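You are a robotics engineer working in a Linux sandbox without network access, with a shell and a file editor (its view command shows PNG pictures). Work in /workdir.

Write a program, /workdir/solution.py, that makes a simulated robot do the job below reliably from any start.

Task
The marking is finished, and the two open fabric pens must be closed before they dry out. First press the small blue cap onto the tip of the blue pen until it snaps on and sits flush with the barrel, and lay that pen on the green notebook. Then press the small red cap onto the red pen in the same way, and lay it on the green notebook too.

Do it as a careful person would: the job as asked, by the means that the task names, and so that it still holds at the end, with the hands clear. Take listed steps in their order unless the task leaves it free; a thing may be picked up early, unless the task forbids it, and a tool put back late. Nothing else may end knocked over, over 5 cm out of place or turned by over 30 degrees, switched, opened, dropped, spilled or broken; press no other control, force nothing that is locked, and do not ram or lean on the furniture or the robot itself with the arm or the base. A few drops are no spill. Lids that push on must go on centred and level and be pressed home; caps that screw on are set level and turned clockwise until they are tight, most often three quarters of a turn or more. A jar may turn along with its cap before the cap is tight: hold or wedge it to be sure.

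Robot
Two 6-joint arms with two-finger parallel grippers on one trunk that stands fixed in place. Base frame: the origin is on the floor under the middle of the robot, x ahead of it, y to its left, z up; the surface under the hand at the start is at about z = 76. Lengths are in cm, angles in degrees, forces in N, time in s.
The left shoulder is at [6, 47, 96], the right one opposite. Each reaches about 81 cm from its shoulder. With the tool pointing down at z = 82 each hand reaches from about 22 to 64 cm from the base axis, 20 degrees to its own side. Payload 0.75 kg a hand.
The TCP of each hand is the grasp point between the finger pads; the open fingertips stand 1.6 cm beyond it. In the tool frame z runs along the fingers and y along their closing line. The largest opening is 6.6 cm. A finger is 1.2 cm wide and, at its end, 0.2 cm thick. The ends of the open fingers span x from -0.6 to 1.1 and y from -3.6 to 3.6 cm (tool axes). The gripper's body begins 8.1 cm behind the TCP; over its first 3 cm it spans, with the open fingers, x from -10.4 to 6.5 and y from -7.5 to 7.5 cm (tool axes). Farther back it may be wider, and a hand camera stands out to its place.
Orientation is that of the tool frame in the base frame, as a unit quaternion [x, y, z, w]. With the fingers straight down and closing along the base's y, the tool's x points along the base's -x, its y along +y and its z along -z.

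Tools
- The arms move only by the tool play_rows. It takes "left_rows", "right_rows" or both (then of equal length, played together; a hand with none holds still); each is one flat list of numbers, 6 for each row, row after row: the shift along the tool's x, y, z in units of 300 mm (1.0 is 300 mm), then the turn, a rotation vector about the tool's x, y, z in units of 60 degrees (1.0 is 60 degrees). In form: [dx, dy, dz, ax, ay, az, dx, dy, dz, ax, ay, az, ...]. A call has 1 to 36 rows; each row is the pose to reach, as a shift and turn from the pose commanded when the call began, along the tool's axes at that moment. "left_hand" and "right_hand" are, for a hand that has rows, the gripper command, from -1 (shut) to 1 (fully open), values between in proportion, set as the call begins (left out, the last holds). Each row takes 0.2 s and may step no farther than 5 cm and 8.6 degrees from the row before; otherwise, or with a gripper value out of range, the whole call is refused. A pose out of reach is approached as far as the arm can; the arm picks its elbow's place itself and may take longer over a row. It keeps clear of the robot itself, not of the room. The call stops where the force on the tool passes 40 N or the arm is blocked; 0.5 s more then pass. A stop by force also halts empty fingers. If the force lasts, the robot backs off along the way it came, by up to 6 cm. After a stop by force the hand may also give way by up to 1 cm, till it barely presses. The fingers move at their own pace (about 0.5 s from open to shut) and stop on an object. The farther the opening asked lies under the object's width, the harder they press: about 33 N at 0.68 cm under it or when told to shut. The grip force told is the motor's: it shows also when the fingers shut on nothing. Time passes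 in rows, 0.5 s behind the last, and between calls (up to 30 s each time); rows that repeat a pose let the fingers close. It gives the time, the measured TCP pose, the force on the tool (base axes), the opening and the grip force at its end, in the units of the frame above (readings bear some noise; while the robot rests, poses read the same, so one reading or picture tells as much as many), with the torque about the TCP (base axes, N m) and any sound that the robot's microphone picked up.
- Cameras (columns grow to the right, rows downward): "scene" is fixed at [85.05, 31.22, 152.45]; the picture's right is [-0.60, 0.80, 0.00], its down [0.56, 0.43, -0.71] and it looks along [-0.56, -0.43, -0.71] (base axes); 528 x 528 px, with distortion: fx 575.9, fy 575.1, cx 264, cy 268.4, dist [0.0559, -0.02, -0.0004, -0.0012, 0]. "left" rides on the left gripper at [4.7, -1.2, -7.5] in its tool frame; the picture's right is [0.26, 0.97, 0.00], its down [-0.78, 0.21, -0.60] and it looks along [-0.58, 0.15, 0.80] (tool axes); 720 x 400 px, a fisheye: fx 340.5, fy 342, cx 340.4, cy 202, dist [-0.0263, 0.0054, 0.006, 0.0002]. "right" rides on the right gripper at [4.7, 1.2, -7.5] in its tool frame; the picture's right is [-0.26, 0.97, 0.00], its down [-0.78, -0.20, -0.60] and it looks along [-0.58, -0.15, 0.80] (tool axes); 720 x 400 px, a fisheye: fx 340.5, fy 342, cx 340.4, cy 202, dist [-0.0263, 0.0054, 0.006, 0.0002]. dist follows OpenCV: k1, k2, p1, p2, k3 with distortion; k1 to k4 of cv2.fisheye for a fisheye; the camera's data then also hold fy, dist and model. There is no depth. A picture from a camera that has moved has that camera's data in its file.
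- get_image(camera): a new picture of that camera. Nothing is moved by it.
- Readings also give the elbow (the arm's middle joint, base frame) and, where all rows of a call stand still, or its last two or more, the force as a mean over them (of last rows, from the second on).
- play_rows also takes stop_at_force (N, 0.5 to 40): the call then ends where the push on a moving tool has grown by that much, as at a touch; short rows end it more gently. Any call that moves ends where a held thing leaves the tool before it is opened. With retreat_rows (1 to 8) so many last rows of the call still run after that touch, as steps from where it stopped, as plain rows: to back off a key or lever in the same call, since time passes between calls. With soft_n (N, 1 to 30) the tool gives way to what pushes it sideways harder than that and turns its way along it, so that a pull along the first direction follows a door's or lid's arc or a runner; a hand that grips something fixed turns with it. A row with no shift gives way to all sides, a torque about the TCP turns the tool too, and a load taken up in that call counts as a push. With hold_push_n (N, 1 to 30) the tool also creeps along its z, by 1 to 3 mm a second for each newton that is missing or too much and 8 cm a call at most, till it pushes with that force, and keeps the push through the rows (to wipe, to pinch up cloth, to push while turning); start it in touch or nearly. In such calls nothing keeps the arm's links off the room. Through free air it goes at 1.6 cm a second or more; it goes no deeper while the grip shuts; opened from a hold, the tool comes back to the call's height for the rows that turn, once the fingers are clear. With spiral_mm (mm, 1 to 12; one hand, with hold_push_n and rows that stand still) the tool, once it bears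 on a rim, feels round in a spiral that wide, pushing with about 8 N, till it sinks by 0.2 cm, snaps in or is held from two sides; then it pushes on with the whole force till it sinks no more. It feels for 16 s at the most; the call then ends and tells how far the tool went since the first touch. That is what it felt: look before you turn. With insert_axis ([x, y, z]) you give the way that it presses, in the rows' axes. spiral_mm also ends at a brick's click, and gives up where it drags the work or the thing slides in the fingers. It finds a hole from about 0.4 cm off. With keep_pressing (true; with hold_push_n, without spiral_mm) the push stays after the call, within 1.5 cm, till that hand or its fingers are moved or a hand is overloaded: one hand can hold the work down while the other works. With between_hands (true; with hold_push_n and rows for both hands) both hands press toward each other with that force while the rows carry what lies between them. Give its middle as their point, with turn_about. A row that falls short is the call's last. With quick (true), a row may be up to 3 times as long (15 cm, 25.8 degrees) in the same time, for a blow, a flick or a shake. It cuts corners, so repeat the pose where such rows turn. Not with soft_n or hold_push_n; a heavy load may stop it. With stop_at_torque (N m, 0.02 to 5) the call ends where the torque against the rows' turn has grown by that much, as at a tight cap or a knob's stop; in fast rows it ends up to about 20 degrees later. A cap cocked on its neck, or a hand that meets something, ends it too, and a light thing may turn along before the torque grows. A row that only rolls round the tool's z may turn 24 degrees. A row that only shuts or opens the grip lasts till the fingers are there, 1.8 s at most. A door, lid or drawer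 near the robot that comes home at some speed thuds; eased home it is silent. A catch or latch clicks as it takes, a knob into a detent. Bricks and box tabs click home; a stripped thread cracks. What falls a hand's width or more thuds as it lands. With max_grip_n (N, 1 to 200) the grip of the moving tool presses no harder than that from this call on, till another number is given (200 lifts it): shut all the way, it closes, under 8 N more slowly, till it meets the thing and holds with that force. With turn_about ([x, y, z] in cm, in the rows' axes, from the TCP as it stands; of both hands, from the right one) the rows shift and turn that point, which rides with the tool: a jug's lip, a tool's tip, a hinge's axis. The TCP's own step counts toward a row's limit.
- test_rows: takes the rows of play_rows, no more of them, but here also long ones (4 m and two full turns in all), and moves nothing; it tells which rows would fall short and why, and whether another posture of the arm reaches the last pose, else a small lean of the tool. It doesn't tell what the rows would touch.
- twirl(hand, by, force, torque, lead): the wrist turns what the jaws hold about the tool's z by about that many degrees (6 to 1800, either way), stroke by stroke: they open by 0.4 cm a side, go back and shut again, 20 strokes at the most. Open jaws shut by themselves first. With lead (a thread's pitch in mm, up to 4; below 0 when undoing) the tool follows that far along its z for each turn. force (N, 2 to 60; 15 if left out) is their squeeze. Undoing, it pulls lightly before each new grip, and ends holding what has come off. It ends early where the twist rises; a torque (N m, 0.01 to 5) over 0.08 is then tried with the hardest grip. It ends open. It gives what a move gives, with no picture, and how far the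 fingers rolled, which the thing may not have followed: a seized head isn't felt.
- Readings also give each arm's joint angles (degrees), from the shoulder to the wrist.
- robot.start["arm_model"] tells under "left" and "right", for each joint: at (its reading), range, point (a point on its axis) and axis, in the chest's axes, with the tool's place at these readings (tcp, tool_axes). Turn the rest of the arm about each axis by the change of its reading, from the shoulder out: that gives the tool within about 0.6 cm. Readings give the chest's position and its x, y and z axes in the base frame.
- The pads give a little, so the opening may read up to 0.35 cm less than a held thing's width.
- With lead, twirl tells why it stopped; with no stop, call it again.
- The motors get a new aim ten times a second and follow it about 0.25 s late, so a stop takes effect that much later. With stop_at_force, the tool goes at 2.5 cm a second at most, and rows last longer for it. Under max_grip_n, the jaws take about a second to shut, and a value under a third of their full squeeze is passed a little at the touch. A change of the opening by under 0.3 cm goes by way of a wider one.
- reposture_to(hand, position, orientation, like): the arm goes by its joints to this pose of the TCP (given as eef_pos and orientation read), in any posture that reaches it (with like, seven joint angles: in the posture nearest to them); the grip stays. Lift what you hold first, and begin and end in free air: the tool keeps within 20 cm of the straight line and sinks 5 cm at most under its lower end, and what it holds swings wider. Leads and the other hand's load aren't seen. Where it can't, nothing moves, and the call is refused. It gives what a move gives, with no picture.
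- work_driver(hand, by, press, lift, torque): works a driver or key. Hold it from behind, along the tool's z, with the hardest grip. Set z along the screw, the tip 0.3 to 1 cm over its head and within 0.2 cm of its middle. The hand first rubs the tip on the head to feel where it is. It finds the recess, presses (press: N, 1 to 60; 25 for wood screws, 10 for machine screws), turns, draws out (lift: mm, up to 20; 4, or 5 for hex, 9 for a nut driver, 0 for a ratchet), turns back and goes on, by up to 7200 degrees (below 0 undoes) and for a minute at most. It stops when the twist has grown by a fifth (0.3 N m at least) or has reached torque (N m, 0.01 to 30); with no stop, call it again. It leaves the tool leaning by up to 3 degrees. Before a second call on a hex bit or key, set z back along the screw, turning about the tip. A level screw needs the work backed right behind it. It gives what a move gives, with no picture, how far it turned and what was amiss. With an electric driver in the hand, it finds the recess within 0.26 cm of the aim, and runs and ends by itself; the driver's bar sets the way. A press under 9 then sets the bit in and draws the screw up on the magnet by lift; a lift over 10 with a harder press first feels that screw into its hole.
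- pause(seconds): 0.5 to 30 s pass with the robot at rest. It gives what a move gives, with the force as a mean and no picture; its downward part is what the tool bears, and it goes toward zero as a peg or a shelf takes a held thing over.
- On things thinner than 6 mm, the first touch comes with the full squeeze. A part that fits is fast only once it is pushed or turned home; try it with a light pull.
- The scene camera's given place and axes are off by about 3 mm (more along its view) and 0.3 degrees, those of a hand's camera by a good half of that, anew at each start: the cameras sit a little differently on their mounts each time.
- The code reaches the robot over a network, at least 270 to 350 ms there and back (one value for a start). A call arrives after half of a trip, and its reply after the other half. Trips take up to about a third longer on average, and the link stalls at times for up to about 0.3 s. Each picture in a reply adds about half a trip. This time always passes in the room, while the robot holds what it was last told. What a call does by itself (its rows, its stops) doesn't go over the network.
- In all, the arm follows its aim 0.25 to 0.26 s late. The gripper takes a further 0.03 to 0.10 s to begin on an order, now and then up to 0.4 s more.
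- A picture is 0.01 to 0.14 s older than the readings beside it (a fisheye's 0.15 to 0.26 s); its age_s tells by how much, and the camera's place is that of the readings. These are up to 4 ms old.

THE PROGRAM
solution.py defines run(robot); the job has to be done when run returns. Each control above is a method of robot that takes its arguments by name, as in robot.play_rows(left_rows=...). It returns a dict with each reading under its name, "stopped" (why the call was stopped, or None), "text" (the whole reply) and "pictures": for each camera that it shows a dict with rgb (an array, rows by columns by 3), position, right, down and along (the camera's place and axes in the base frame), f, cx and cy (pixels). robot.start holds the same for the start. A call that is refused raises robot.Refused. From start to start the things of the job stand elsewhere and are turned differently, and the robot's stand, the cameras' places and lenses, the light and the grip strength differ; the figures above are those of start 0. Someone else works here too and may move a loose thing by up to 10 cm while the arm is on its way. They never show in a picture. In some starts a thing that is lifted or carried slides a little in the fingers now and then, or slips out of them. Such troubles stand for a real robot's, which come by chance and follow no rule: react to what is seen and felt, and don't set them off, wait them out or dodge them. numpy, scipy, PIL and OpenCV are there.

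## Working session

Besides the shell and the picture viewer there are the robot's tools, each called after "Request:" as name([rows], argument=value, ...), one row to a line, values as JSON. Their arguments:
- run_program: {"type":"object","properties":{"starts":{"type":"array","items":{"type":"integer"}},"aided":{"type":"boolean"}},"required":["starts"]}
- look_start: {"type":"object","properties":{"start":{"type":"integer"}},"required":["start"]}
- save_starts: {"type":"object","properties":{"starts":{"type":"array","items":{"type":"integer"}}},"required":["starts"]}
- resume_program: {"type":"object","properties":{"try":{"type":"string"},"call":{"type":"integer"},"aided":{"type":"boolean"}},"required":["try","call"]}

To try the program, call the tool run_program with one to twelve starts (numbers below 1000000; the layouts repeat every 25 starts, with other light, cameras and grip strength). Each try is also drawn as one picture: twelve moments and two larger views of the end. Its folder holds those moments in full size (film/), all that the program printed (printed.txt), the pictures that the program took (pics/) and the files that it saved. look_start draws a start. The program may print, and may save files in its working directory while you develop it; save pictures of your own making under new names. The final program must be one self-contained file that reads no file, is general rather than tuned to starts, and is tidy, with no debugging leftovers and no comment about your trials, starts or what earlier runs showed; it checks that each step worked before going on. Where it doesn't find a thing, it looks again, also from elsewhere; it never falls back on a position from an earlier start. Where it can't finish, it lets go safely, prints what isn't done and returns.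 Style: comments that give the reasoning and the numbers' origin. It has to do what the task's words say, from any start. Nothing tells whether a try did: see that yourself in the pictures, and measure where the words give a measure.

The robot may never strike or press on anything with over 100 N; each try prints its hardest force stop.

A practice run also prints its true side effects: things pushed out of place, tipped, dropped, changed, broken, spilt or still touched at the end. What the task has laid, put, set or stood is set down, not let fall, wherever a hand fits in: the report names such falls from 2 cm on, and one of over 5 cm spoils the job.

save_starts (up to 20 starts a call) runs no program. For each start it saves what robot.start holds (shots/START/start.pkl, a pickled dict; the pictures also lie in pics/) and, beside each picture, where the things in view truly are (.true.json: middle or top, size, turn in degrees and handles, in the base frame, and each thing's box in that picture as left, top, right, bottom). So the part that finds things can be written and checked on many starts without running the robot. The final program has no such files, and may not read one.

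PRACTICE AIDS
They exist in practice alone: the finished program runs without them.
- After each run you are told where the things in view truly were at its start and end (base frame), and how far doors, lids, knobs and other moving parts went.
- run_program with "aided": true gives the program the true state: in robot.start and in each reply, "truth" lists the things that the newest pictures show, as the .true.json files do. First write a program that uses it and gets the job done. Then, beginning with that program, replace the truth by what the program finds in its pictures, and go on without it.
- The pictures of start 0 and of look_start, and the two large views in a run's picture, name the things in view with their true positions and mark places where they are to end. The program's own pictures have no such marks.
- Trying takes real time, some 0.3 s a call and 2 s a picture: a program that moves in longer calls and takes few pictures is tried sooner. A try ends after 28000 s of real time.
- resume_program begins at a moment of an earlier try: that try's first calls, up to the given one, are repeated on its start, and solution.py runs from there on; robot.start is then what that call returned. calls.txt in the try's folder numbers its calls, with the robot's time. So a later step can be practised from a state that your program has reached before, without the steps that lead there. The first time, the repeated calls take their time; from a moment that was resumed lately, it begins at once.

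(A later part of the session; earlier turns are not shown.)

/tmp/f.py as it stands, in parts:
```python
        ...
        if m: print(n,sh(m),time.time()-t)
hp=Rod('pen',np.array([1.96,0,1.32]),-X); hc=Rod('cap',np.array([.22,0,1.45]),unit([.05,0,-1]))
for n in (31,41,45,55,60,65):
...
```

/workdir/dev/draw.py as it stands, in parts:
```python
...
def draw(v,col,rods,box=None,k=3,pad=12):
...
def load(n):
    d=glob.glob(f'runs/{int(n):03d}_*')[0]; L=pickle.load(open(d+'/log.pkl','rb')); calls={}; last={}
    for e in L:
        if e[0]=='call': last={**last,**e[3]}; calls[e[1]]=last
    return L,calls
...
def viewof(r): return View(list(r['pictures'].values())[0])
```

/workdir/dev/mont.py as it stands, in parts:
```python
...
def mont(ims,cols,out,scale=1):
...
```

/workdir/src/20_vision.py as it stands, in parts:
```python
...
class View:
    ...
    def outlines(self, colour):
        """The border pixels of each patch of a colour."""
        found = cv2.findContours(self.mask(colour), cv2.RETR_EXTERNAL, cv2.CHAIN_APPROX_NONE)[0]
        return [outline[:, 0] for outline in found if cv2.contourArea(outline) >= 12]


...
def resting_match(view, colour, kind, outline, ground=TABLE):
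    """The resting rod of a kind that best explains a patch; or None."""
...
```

```bash
cd /workdir && cat > /tmp/g.py <<'EOF'
import glob
for f in sorted(glob.glob('src/*.py'))+['dev/draw.py']: exec(open(f).read())
L,C=load(8); ims=[]
def sh(m): return f'{m.rod.middle}{m.rod.axis} a{m.agrees:.2f} f{m.filled:.2f} c{m.cost:.1f}'
print([(e[1],list(e[3]['pictures'])) for e in L if e[0]=='call' and e[2]=='get_image'])
for n,k in((3,'pen'),(18,'cap'),(20,'cap')):
    v=viewof(C[n]); t=time.time()
    for o in v.outlines('blue'):
        m=resting_match(v,'blue',k,o)
        if m:
            print(n,sh(m),time.time()-t); ims.append(draw(v,'blue',[m.rod],(0,0,720,400),k=1.3))
    print([(o['name'],o['centre']) for o in C[n]['truth']])
mont(ims,1,'/tmp/m.png')
EOF
python3 /tmp/g.py; head -30 runs/008*/printed.txt | cut -c1-260
```

```text
[(1, ['scene']), (3, ['left']), (5, ['left']), (18, ['right']), (20, ['right']), (25, ['right']), (27, ['left']), (30, ['left']), (31, ['right']), (35, ['right']), (37, ['left']), (40, ['left']), (41, ['right']), (44, ['left']), (45, ['right']), (49, ['right']), (51, ['left']), (54, ['left']), (55, ['right']), (59, ['left']), (60, ['right']), (64, ['left']), (65, ['right']), (86, ['left']), (89, ['right']), (94, ['left']), (96, ['right']), (101, ['left']), (103, ['right']), (108, ['left']), (110, ['right']), (115, ['left']), (117, ['right']), (121, ['left']), (124, ['right']), (129, ['left']), (131, ['right']), (136, ['left']), (138, ['right'])]
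3 [41.24 12.9  76.87][ 0.04  1.   -0.03] a1.00 f0.94 c441.1 0.18452692031860352
[('blue fabric pen', [41.3, 13.7, 76.5]), ('notebook', [51.8, -14.4, 76.7]), ('red fabric pen', [33.3, 13.7, 76.5]), ('pen cap', [37.0, -7.0, 77.7]), ('pen cap', [31.0, -7.0, 77.7]), ('pattern weight', [59.0, 23.5, 77.5]), ('pattern weight', [66.5, 23.7, 77.5]), ('pocket welt piece', [67.0, -12.0, 76.1]), ('under sleeve pattern', [79.7, 8.0, 76.1]), ('under sleeve piece', [79.7, 8.0, 76.0])]
18 [37.1  -6.8  77.89][-0.02  0.01  1.  ] a1.00 f0.96 c10.9 0.12247729301452637
[('blue fabric pen', [36.4, 21.0, 82.9]), ('notebook', [51.8, -14.4, 76.7]), ('red fabric pen', [33.3, 13.7, 76.5]), ('pen cap', [37.0, -7.0, 77.7]), ('pen cap', [31.0, -7.0, 77.7]), ('pattern weight', [59.0, 23.5, 77.5]), ('pattern weight', [66.5, 23.7, 77.5]), ('pocket welt piece', [67.0, -12.0, 76.1]), ('pattern weight', [74.0, 23.3, 77.5]), ('pattern weight', [81.5, 23.6, 77.5])]
20 [37.04 -6.78 77.8 ][-0.03  0.01  1.  ] a1.00 f0.95 c14.8 0.125138521194458
[('blue fabric pen', [36.3, 21.0, 82.9]), ('notebook', [51.8, -14.4, 76.7]), ('red fabric pen', [33.3, 13.7, 76.5]), ('pen cap', [37.0, -7.0, 77.7]), ('pen cap', [31.0, -7.0, 77.7]), ('pattern weight', [59.0, 23.5, 77.5]), ('pattern weight', [66.5, 23.7, 77.5]), ('pocket welt piece', [67.0, -12.0, 76.1]), ('pattern weight', [74.0, 23.3, 77.5]), ('pattern weight', [81.5, 23.6, 77.5])]
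0 0s resting_rods view0 blue pen [37.  0. 96.] 65 -> [pen[42.12 13.77 76.62][ 0.04  1.   -0.  ]] 
0 0s resting_rods view0 blue cap [42.12 13.77 76.62] 65 -> [cap[37.82 -7.09 77.68][0.01 0.   1.  ]] 
0 0s resting_rods view0 red pen [37.82 -7.09 77.68] 65 -> [pen[34.14 13.78 76.66][ 0.03  1.   -0.01]] 
0 0s resting_rods view0 red cap [37.82 -7.09 77.68] 65 -> [cap[31.89 -7.02 77.75][0.01 0.02 1.  ]] 
      TRUE [('blue fa', [41.3, 13.7, 76.5], -3.0, 90), ('red fab', [33.3, 13.7, 76.5], -3.0, 90), ('pen cap', [37.0, -7.0, 77.7], -90.0, 0), ('pen cap', [31.0, -7.0, 77.7], -90.0, 0)]
1 0s find_book  -> None [ 52.56 -14.32  76.85] [21.26 15.13]
      TRUE [('blue fa', [41.3, 13.7, 76.5], -3.0, 90), ('red fab', [33.3, 13.7, 76.5], -3.0, 90), ('pen cap', [37.0, -7.0, 77.7], -90.0, 0), ('pen cap', [31.0, -7.0, 77.7], -90.0, 0)]
3 4s resting_rods view3 blue pen [42.12 13.77 76.62] 14 -> [pen[41.19 13.01 76.36][ 0.04  1.   -0.04]] 
4 7s settle left P[41.28 15.15 79.68]z[ 0.  0. -1.]x[-0.04 -1.    0.  ] -> None  at [41.41 15.08 79.64] lead [-0.13  0.07 -0.66]
      TRUE [('blue fa', [41.3, 13.7, 76.5], -3.0, 90), ('red fab', [33.3, 13.7, 76.5], -3.0, 90), ('pen cap', [37.0, -7.0, 77.7], -90.0, 0), ('pen cap', [31.0, -7.0, 77.7], -90.0, 0)]
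5 7s locate view5 blue pen[41.19 13.01 76.36][ 0.04  1.   -0.04]  -> pen[41.1  13.09 76.4 ][ 0.05  1.   -0.01] a0.99 t1.00 
6 10s settle left P[41.21 15.24 79.28]z[ 0.  0. -1.]x[-0.05 -1.    0.  ] -> None  at [41.22 15.11 79.33] lead [-0.15  0.2  -0.71]
13 17s lower left 76.28 -> True  at [41.31 15.06 77.68] lead [-0.15  0.2  -0.71]
14 19s grip left pen[41.1  13.09 76.4 ][ 0.05  1.   -0.01] -> None  held pen[1.96 0.   1.32][-1.    0.   -0.01] w0.9
      TRUE [('blue fa', [36.4, 21.0, 82.9], -134.0, 92), ('red fab', [33.3, 13.7, 76.5], -3.0, 90), ('pen cap', [37.0, -7.0, 77.7], -90.0, 0), ('pen cap', [31.0, -7.0, 77.7], -90.0, 0)]
18 28s resting_rods view18 blue cap [37.82 -7.09 77.68] 14 -> [cap[37.09 -6.81 77.96][-0.06 -0.02  1.  ]] 
19 31s settle right P[37.2  -6.63 82.06]z[ 0.  0. -1.]x[-0.61 -0.79  0.  ] -> None  at [37.31 -6.31 82.13] lead [-0.11 -0.32 -0.77]
      TRUE [('blue fa', [36.3, 21.0, 82.9], -134.0, 92), ('red fab', [33.3, 13.7, 76.5], -3.0, 90), ('pen cap', [37.0, -7.0, 77.7], -90.0, 0), ('pen cap', [31.0, -7.0, 77.7], -90.0, 0)]
20 31s locate view20 blue cap[37.09 -6.81 77.96][-0.06 -0.02  1.  ]  -> cap[37.05 -6.77 77.83][-0.06 -0.01  1.  ] a1.00 t1.28 
22 36s settle right P[37.16 -6.59 79.43]z[ 0.  0. -1.]x[-0.61 -0.79  0.  ] -> None  at [37.21 -6.59 79.46] lead [-0.1  -0.09 -0.57]
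23 37s grip right cap[37.05 -6.77 77.83][-0.06 -0.01  1.  ] -> None  held cap[0.22 0.   1.45][ 0.05  0.   -1.  ] w1.15
      TRUE [('blue fa', [36.3, 21.1, 83.0], -134.0, 93), ('red fab', [33.3, 13.7, 76.5], -3.0, 90), ('pen cap', [36.7, -7.6, 83.5], -89.0, 3), ('pen cap', [31.0, -7.0, 77.7], -90.0, 0)]
25 39s locate view25 blue cap[36.69 -7.29 83.51][-0.01 -0.    1.  ]  -> cap[36.73 -7.35 83.38][0.   0.02 1.  ] a0.80 t1.01 
25 39s locate view25 blue cap[36.69 -7.29 83.51][-0.01 -0.    1.  ]  -> cap[36.74 -7.34 83.35][0.   0.02 1.  ] a0.81 t1.02 
25 39s regard  right -> view25  held cap[ 0.23 -0.07  1.58][ 0.03  0.01 -1.  ] w1.15
      TRUE [('blue fa', [36.4, 21.1, 83.0], -134.0, 92), ('red fab', [33.3, 13.7, 76.5], -3.0, 90), ('pen cap', [35.9, -13.0, 103.0], -92.0, 4), ('pen cap', [31.0, -7.0, 77.7], -90.0, 0)]
27 42s locate view27 blue pen[36.01 21.   82.66][ 0.76 -0.65 -0.01]  -> pen[36.34 20.88 82.48][ 0.75 -0.66  0.04] a0.78 t0.79 
27 42s locate view27 blue pen[36.01 21.   82.66][ 0.76 -0.65 -0.01]  -> pen[36.46 20.82 82.31][ 0.75 -0.66  0.04] a0.78 t0.80 
27 42s regard  left -> view27  held pen[1.63 0.13 1.49][-1.   -0.01 -0.05] w0.9
      TRUE [('blue fa', [35.9, -12.5, 90.8], -97.0, 5), ('red fab', [33.3, 13.7, 76.5], -3.0, 90), ('pen cap', [36.1, -12.8, 101.8], -89.0, 3), ('pen cap', [31.0, -7.0, 77.7], -90.0, 0)]
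```

View /tmp/m.png

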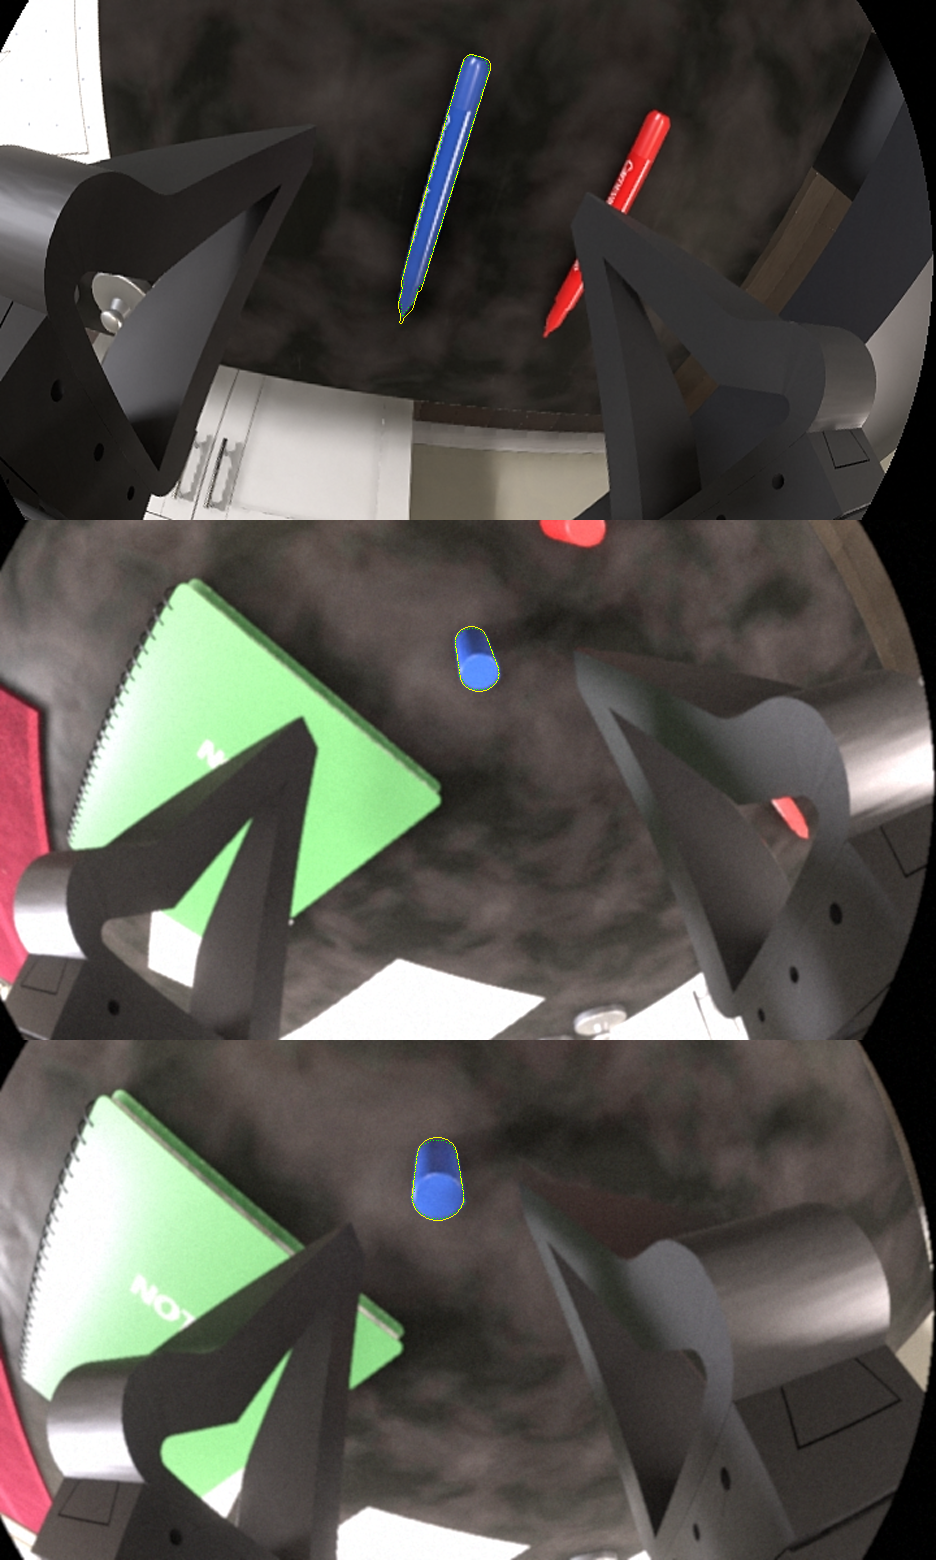

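```bash
cd /workdir && python3 /tmp/f.py; sed -i 's/1.96,0,1.32/1.96,0,1.05/' /tmp/f.py; python3 /tmp/f.py; sed -n 30,200p runs/008*/printed.txt | cut -c1-330 | grep -v locate | head -70
```

```text
3 [41.24 12.9  76.87][ 0.04  1.   -0.03] a1.00 f0.94 c441.1 0.18941140174865723
18 [37.1  -6.8  77.89][-0.02  0.01  1.  ] a1.00 f0.96 c10.9 0.12307071685791016
20 [37.04 -6.78 77.8 ][-0.03  0.01  1.  ] a1.00 f0.95 c14.8 0.11954903602600098
31 [1.88 0.07 1.36][-1.   -0.   -0.01] a1.00 f0.70 c84.8 False [0.31 0.01 1.52][ 0.03  0.   -1.  ] a0.85 f0.91 c50.0 False 0.4s 0.3s
    off [ 0.31  0.23 -0.27 -0.02 -0.02 -0.  ] 0.99 0.34 0.99 0.76 [-0.37  0.32  0.02] gap 2.61 true 2.65 ang [0.05 3.85 0.11]
41 [1.97 0.08 1.38][-1.   -0.   -0.01] a1.00 f0.68 c85.1 False [0.28 0.02 1.5 ][ 0.05  0.   -1.  ] a0.90 f0.92 c50.7 False 0.4s 0.3s
    off [ 0.31  0.4  -0.56 -0.05  0.01  0.  ] 0.99 0.37 0.99 0.80 [-0.22 -0.17 -0.01] gap 4.46 true 4.15 ang [ 0.16 -0.31 -0.01]
45 [1.96 0.09 1.37][-1.   -0.   -0.01] a1.00 f0.68 c87.7 False [0.31 0.04 1.52][ 0.03 -0.   -1.  ] a0.85 f0.91 c42.1 False 0.4s 0.4s
    off [ 0.12  0.41 -0.44 -0.05  0.01  0.  ] 0.98 0.35 0.99 0.77 [-0.26 -0.22 -0.01] gap 2.40 true 2.15 ang [0.16 0.21 0.01]
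55 [1.92 0.08 1.38][-1.   -0.   -0.01] a1.00 f0.69 c86.6 False [0.28 0.02 1.53][ 0.05  0.   -1.  ] a0.90 f0.91 c34.9 False 0.5s 0.3s
    off [ 0.31  0.43 -0.5  -0.04  0.01  0.  ] 0.98 0.25 0.99 0.76 [-0.65  0.15  0.04] gap 4.69 true 4.45 ang [-3.76  3.06  0.23]
60 [1.95 0.12 1.38][-1.   -0.   -0.01] a1.00 f0.65 c94.1 False [0.31 0.01 1.54][ 0.03 -0.   -1.  ] a0.85 f0.88 c51.4 False 0.4s 0.3s
    off [ 0.17  0.35 -0.45 -0.05  0.01  0.  ] 0.99 0.43 0.99 0.79 [0.04 0.13 0.01] gap 1.88 true 1.75 ang [ 0.42  0.05 -0.01]
65 [1.95 0.11 1.39][-1.   -0.   -0.01] a1.00 f0.66 c102.2 False [0.4  0.03 1.61][ 0.03 -0.   -1.  ] a0.85 f0.89 c36.4 False 0.4s 0.3s
    off [ 0.05  0.37 -0.47 -0.06  0.02  0.01] 0.99 0.42 0.99 0.75 [ 0.03 -0.12 -0.01] gap 1.20 true 0.95 ang [ 0.72  0.12 -0.  ]
3 [41.24 12.9  76.87][ 0.04  1.   -0.03] a1.00 f0.94 c441.1 0.1710216999053955
18 [37.1  -6.8  77.89][-0.02  0.01  1.  ] a1.00 f0.96 c10.9 0.12189984321594238
20 [37.04 -6.78 77.8 ][-0.03  0.01  1.  ] a1.00 f0.95 c14.8 0.12274026870727539
31 [1.99 0.03 1.13][-1. -0. -0.] a1.00 f0.68 c86.3 False [0.31 0.01 1.52][ 0.03  0.   -1.  ] a0.85 f0.91 c50.0 False 0.4s 0.3s
    off [ 0.4   0.09 -0.09 -0.02 -0.01  0.  ] 0.99 0.33 0.99 0.77 [-0.36  0.31  0.02] gap 2.53 true 2.65 ang [0.05 3.74 0.1 ]
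41 [2.06 0.04 1.15][-1. -0. -0.] a1.00 f0.66 c86.2 False [0.28 0.02 1.5 ][ 0.05  0.   -1.  ] a0.90 f0.92 c50.7 False 0.4s 0.3s
    off [ 0.41  0.25 -0.39 -0.06  0.02  0.  ] 0.99 0.37 0.99 0.79 [-0.22 -0.18 -0.01] gap 4.37 true 4.15 ang [ 0.13 -0.38 -0.01]
45 [2.06 0.06 1.15][-1. -0. -0.] a1.00 f0.67 c91.0 False [0.31 0.04 1.52][ 0.03 -0.   -1.  ] a0.85 f0.91 c42.1 False 0.4s 0.3s
    off [ 0.23  0.27 -0.27 -0.05  0.02  0.  ] 0.98 0.34 0.99 0.77 [-0.26 -0.22 -0.01] gap 2.31 true 2.15 ang [0.09 0.14 0.  ]
55 [2.03 0.04 1.15][-1. -0. -0.] a1.00 f0.67 c88.1 False [0.28 0.02 1.53][ 0.05  0.   -1.  ] a0.90 f0.91 c34.9 False 0.4s 0.3s
    off [ 0.41  0.29 -0.39 -0.04  0.02  0.01] 0.98 0.25 0.99 0.76 [-0.65  0.13  0.04] gap 4.67 true 4.45 ang [-3.76  2.98  0.22]
60 [2.05 0.08 1.16][-1.  0. -0.] a1.00 f0.63 c98.8 False [0.31 0.01 1.54][ 0.03 -0.   -1.  ] a0.85 f0.88 c51.4 False 0.4s 0.3s
    off [ 0.27  0.21 -0.32 -0.05  0.02  0.01] 0.99 0.43 0.99 0.78 [0.04 0.12 0.01] gap 1.83 true 1.75 ang [ 0.37 -0.05 -0.01]
65 [2.05 0.08 1.16][-1. -0. -0.] a0.99 f0.64 c106.4 False [0.4  0.03 1.61][ 0.03 -0.   -1.  ] a0.85 f0.89 c36.4 False 0.4s 0.3s
    off [ 0.17  0.22 -0.32 -0.06  0.02  0.01] 0.99 0.42 0.99 0.74 [ 0.01 -0.13 -0.01] gap 1.14 true 0.95 ang [ 0.6   0.08 -0.  ]
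      TRUE [('blue fa', [35.9, -12.5, 90.8], -97.0, 5), ('red fab', [33.3, 13.7, 76.5], -3.0, 90), ('pen cap', [36.1, -12.8, 101.8], -89.0, 3), ('pen cap', [31.0, -7.0, 77.7], -90.0, 0)]
      TRUE [('blue fa', [35.9, -12.5, 90.7], -97.0, 5), ('red fab', [33.3, 13.7, 76.5], -3.0, 90), ('pen cap', [36.1, -12.8, 101.8], -89.0, 3), ('pen cap', [31.0, -7.0, 77.7], -90.0, 0)]
31 48s sight_pen  left right [0. 0. 0. 0. 0. 0.] RAISED Setback('pen and cap could not be made out together')
Trying again: pen and cap could not be made out together.
      TRUE [('blue fa', [28.1, 17.1, 90.4], -146.0, 92), ('red fab', [33.3, 13.7, 76.5], -3.0, 90), ('pen cap', [29.6, -30.0, 96.2], -103.0, 2), ('pen cap', [31.0, -7.0, 77.7], -90.0, 0)]
35 57s regard  right -> view35  held cap[ 0.17 -0.06  1.74][ 0.02  0.01 -1.  ] w1.15
      TRUE [('blue fa', [28.2, 17.1, 90.5], -146.0, 92), ('red fab', [33.3, 13.7, 76.5], -3.0, 90), ('pen cap', [35.7, -13.5, 104.8], -89.0, 2), ('pen cap', [31.0, -7.0, 77.7], -90.0, 0)]
37 59s regard  left -> view37  held pen[1.56 0.21 1.64][-1.   -0.02 -0.06] w0.9
      TRUE [('blue fa', [35.8, -12.5, 90.4], -99.0, 3), ('red fab', [33.3, 13.7, 76.5], -3.0, 90), ('pen cap', [35.9, -13.1, 103.0], -89.0, 2), ('pen cap', [31.0, -7.0, 77.7], -90.0, 0)]
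      TRUE [('blue fa', [35.8, -12.5, 90.4], -99.0, 3), ('red fab', [33.3, 13.7, 76.5], -3.0, 90), ('pen cap', [35.9, -13.1, 103.0], -89.0, 2), ('pen cap', [31.0, -7.0, 77.7], -90.0, 0)]
41 66s sight_pen  left right [0. 0. 0. 0. 0. 0.] -> [pen[ 36.19 -12.53  91.71][-0.02 -0.03  1.  ], [-0.19  0.42  0.51  0.01 -0.08 -0.  ]]  held pen[1.47 0.24 2.37][-0.99 -0.02 -0.12] w0.9 cap[ 0.26 -0.    1.59][ 0.04  0.   -1.  ] w1.15 OFF [ 0.1  -0.02  0.  ] gap 2.84 ang [0.47 0.18 0.01]
43 72s settle right P[ 36.13 -12.63 102.74]z[-0.  0. -1.]x[-0.66 -0.75 -0.  ] -> None  at [ 36.12 -12.7  102.75] lead [-0.02 -0.17  0.13]
      TRUE [('blue fa', [35.9, -12.6, 90.5], -99.0, 3), ('red fab', [33.3, 13.7, 76.5], -3.0, 90), ('pen cap', [35.9, -13.1, 101.1], -89.0, 2), ('pen cap', [31.0, -7.0, 77.7], -90.0, 0)]
      TRUE [('blue fa', [35.9, -12.6, 90.5], -99.0, 3), ('red fab', [33.3, 13.7, 76.5], -3.0, 90), ('pen cap', [35.9, -13.1, 101.1], -89.0, 2), ('pen cap', [31.0, -7.0, 77.7], -90.0, 0)]
45 72s sight_pen  left right [-0.19  0.42  0.51  0.01 -0.08 -0.  ] RAISED Setback('pen and cap could not be made out together')
Trying again: pen and cap could not be made out together.
      TRUE [('blue fa', [28.1, 17.3, 90.3], -143.0, 89), ('red fab', [33.3, 13.7, 76.5], -3.0, 90), ('pen cap', [29.7, -30.0, 96.3], -103.0, 2), ('pen cap', [31.0, -7.0, 77.7], -90.0, 0)]
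49 80s regard  right -> view49  held cap[ 0.16 -0.04  1.74][ 0.02  0.01 -1.  ] w1.15
      TRUE [('blue fa', [28.1, 17.3, 90.3], -143.0, 89), ('red fab', [33.3, 13.7, 76.5], -3.0, 90), ('pen cap', [35.7, -13.5, 104.8], -89.0, 2), ('pen cap', [31.0, -7.0, 77.7], -90.0, 0)]
51 83s regard  left -> view51  held pen[1.54 0.22 2.08][-0.99 -0.02 -0.13] w0.9
      TRUE [('blue fa', [35.8, -11.9, 90.6], -99.0, 7), ('red fab', [33.3, 13.7, 76.5], -3.0, 90), ('pen cap', [36.0, -13.0, 103.5], -89.0, 2), ('pen cap', [31.0, -7.0, 77.7], -90.0, 0)]
      TRUE [('blue fa', [35.8, -11.9, 90.6], -99.0, 7), ('red fab', [33.3, 13.7, 76.5], -3.0, 90), ('pen cap', [36.0, -13.0, 103.5], -89.0, 2), ('pen cap', [31.0, -7.0, 77.7], -90.0, 0)]
55 89s sight_pen  left right [0. 0. 0. 0. 0. 0.] -> [pen[ 36.18 -11.96  91.4 ][ 0.04 -0.08  1.  ], [-0.05  0.62 -0.01  0.09 -0.13 -0.  ]]  held pen[1.21 0.36 2.89][-0.98 -0.04 -0.2 ] w0.9 cap[ 0.27 -0.    1.64][ 0.02 -0.   -1.  ] w1.15 OFF [-0.49  0.04  0.03] gap 3.57 ang [-3.14  3.24  0.23]
58 97s settle right P[ 36.88 -12.62 102.44]z[-0.06  0.06 -1.  ]x[-0.65 -0.76 -0.01] -> None  at [ 36.88 -12.65 102.34] lead [ 0.03 -0.12 -0.44]
      TRUE [('blue fa', [35.8, -12.1, 90.6], -99.0, 7), ('red fab', [33.3, 13.7, 76.5], -3.0, 90), ('pen cap', [36.6, -12.9, 100.8], -85.0, 7), ('pen cap', [31.0, -7.0, 77.7], -90.0, 0)]
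      TRUE [('blue fa', [35.8, -12.1, 90.6], -99.0, 7), ('red fab', [33.3, 13.7, 76.5], -3.0, 90), ('pen cap', [36.6, -13.0, 100.8], -85.0, 7), ('pen cap', [31.0, -7.0, 77.7], -90.0, 0)]
60 97s sight_pen  left right [-0.05  0.62 -0.01  0.09 -0.13 -0.  ] -> [pen[ 36.26 -12.02  90.73][ 0.03 -0.09  1.  ], [ 0.01  0.6  -0.77  0.09 -0.16  0.  ]]  held pen[1.19 0.41 3.06][-0.97 -0.04 -0.22] w0.9 cap[ 0.22 -0.03  1.73][ 0.02 -0.01 -1.  ] w1.15 OFF [0.06 0.16 0.01] gap 1.46 ang [ 0.53  0.02 -0.02]
63 106s settle right P[ 36.76 -12.75 101.67]z[-0.04  0.06 -1.  ]x[-0.65 -0.76 -0.02] -> None  at [ 36.76 -12.81 101.67] lead [-0.05 -0.15 -0.08]
      TRUE [('blue fa', [35.8, -12.1, 90.6], -99.0, 7), ('red fab', [33.3, 13.7, 76.5], -3.0, 90), ('pen cap', [36.4, -13.1, 100.0], -86.0, 6), ('pen cap', [31.0, -7.0, 77.7], -90.0, 0)]
      TRUE [('blue fa', [35.8, -12.1, 90.6], -99.0, 7), ('red fab', [33.3, 13.7, 76.5], -3.0, 90), ('pen cap', [36.4, -13.1, 100.0], -86.0, 6), ('pen cap', [31.0, -7.0, 77.7], -90.0, 0)]
65 106s sight_pen  left right [ 0.01  0.6  -0.77  0.09 -0.16  0.  ] -> [pen[ 36.26 -12.03  90.44][ 0.01 -0.08  1.  ], [-0.27  0.86 -1.19  0.07 -0.16  0.  ]]  held pen[0.99 0.46 3.33][-0.97 -0.04 -0.23] w0.9 cap[ 0.29 -0.02  1.82][ 0.02 -0.01 -1.  ] w1.15 OFF [ 0.08 -0.13 -0.01] gap 0.99 ang [ 1.38  0.09 -0.03]
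   !! 79 ['heard: snap']
81 123s press  left right pen[ 36.26 -12.03  90.44][ 0.01 -0.08  1.  ] -> None 
      TRUE [('blue fa', [35.4, 1.2, 93.7], -91.0, 18), ('red fab', [33.3, 13.7, 76.5], -3.0, 90), ('pen cap', [36.9, 2.2, 99.2], -77.0, 18), ('pen cap', [31.0, -7.0, 77.7], -90.0, 0)]
86 131s regard  left -> view86  held capped[0.24 0.48 3.6 ][-0.98 -0.02 -0.18] w0.9
      TRUE [('blue fa', [35.3, 1.3, 93.8], -91.0, 18), ('red fab', [33.3, 13.7, 76.5], -3.0, 90), ('pen cap', [36.9, 2.3, 99.3], -77.0, 18), ('pen cap', [31.0, -7.0, 77.7], -90.0, 0)]
90 140s hand_over  left 20 RAISED Setback('the right hand does not see the pen held out to it')
Trying again: the right hand does not see the pen held out to it.
      TRUE [('blue fa', [35.2, 1.4, 94.1], -91.0, 19), ('red fab', [33.3, 13.7, 76.5], -3.0, 90), ('pen cap', [36.7, 2.4, 99.5], -77.0, 19), ('pen cap', [31.0, -7.0, 77.7], -90.0, 0)]
94 147s regard  left -> view94  held capped[-0.02  0.5   3.75][-0.99 -0.02 -0.16] w0.9
      TRUE [('blue fa', [35.1, 1.4, 94.0], -91.0, 19), ('red fab', [33.3, 13.7, 76.5], -3.0, 90), ('pen cap', [36.7, 2.4, 99.5], -77.0, 19), ('pen cap', [31.0, -7.0, 77.7], -90.0, 0)]
97 155s hand_over  left 20 RAISED Setback('the right hand does not see the pen held out to it')
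Trying again: the right hand does not see the pen held out to it.
      TRUE [('blue fa', [35.1, 1.4, 94.2], -91.0, 19), ('red fab', [33.3, 13.7, 76.5], -3.0, 90), ('pen cap', [36.6, 2.5, 99.6], -77.0, 19), ('pen cap', [31.0, -7.0, 77.7], -90.0, 0)]
101 162s regard  left -> view101  held capped[-0.16  0.55  3.92][-0.98 -0.02 -0.17] w0.9
      TRUE [('blue fa', [35.0, 1.5, 94.0], -91.0, 19), ('red fab', [33.3, 13.7, 76.5], -3.0, 90), ('pen cap', [36.5, 2.5, 99.5], -77.0, 19), ('pen cap', [31.0, -7.0, 77.7], -90.0, 0)]
104 170s hand_over  left 20 RAISED Setback('the right hand does not see the pen held out to it')
Trying again: the right hand does not see the pen held out to it.
      TRUE [('blue fa', [34.9, 1.5, 94.0], -91.0, 19), ('red fab', [33.3, 13.7, 76.5], -3.0, 90), ('pen cap', [36.4, 2.6, 99.5], -77.0, 19), ('pen cap', [31.0, -7.0, 77.7], -90.0, 0)]
108 177s regard  left -> view108  held capped[-0.25  0.54  3.97][-0.99 -0.02 -0.16] w0.9
      TRUE [('blue fa', [34.8, 1.6, 93.9], -91.0, 19), ('red fab', [33.3, 13.7, 76.5], -3.0, 90), ('pen cap', [36.4, 2.6, 99.4], -77.0, 19), ('pen cap', [31.0, -7.0, 77.7], -90.0, 0)]
111 184s hand_over  left 20 RAISED Setback('the right hand does not see the pen held out to it')
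Trying again: the right hand does not see the pen held out to it.
      TRUE [('blue fa', [34.8, 1.6, 94.0], -91.0, 19), ('red fab', [33.3, 13.7, 76.5], -3.0, 90), ('pen cap', [36.3, 2.7, 99.5], -77.0, 19), ('pen cap', [31.0, -7.0, 77.7], -90.0, 0)]
115 192s regard  left -> view115  held capped[-0.27  0.58  3.99][-0.99 -0.02 -0.17] w0.9
      TRUE [('blue fa', [34.7, 1.6, 93.9], -91.0, 19), ('red fab', [33.3, 13.7, 76.5], -3.0, 90), ('pen cap', [36.2, 2.7, 99.4], -77.0, 19), ('pen cap', [31.0, -7.0, 77.7], -90.0, 0)]
118 199s hand_over  left 20 RAISED Setback('the right hand does not see the pen held out to it')
Trying again: the right hand does not see the pen held out to it.
      TRUE [('blue fa', [34.7, 1.6, 93.9], -91.0, 19), ('red fab', [33.3, 13.7, 76.5], -3.0, 90), ('pen cap', [36.2, 2.7, 99.3], -77.0, 19), ('pen cap', [31.0, -7.0, 77.7], -90.0, 0)]
121 205s regard  left -> view121  held capped[-0.27  0.57  4.11][-0.98 -0.02 -0.18] w0.9
      TRUE [('blue fa', [34.7, 1.6, 93.8], -91.0, 19), ('red fab', [33.3, 13.7, 76.5], -3.0, 90), ('pen cap', [36.2, 2.7, 99.3], -77.0, 19), ('pen cap', [31.0, -7.0, 77.7], -90.0, 0)]
125 213s hand_over  left 20 RAISED Setback('the right hand does not see the pen held out to it')
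Trying again: the right hand does not see the pen held out to it.
      TRUE [('blue fa', [34.7, 1.6, 93.8], -91.0, 19), ('red fab', [33.3, 13.7, 76.5], -3.0, 90), ('pen cap', [36.2, 2.7, 99.3], -77.0, 19), ('pen cap', [31.0, -7.0, 77.7], -90.0, 0)]
129 220s regard  left -> view129  held capped[-0.33  0.59  4.15][-0.98 -0.02 -0.18] w0.9
      TRUE [('blue fa', [34.6, 1.7, 93.7], -91.0, 19), ('red fab', [33.3, 13.7, 76.5], -3.0, 90), ('pen cap', [36.2, 2.8, 99.2], -77.0, 19), ('pen cap', [31.0, -7.0, 77.7], -90.0, 0)]
132 228s hand_over  left 20 RAISED Setback('the right hand does not see the pen held out to it')
Trying again: the right hand does not see the pen held out to it.
      TRUE [('blue fa', [34.6, 1.7, 93.7], -91.0, 19), ('red fab', [33.3, 13.7, 76.5], -3.0, 90), ('pen cap', [36.1, 2.8, 99.2], -77.0, 19), ('pen cap', [31.0, -7.0, 77.7], -90.0, 0)]
136 235s regard  left -> view136  held capped[-0.4   0.59  4.17][-0.98 -0.02 -0.18] w0.9
```

```bash
cd /workdir && cat dev/mont.py; python3 dev/mont.py /tmp/m.png 5 0.5 $(for i in 1 2 3 4 5 6 7 8 9 10 11 12 13 14 15 16 17 18 19 20 21 22 23 24 26; do echo shots/$i/pics/000_right.png; done)
```

```text
import sys,cv2,numpy as np
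def mont(ims,cols,out,scale=1):
    ims=[cv2.imread(i) if isinstance(i,str) else i for i in ims]
    ims=[cv2.resize(i,None,fx=scale,fy=scale,interpolation=cv2.INTER_AREA if scale<1 else cv2.INTER_CUBIC) for i in ims]
    h=max(i.shape[0] for i in ims);w=max(i.shape[1] for i in ims)
    rows=(len(ims)+cols-1)//cols
    M=np.zeros((rows*h,cols*w,3),np.uint8)
    for k,i in enumerate(ims):
        M[k//cols*h:k//cols*h+i.shape[0],k%cols*w:k%cols*w+i.shape[1]]=i
    cv2.imwrite(out,M)
if __name__=='__main__':
    mont(sys.argv[4:],int(sys.argv[2]),sys.argv[1],float(sys.argv[3]))
```

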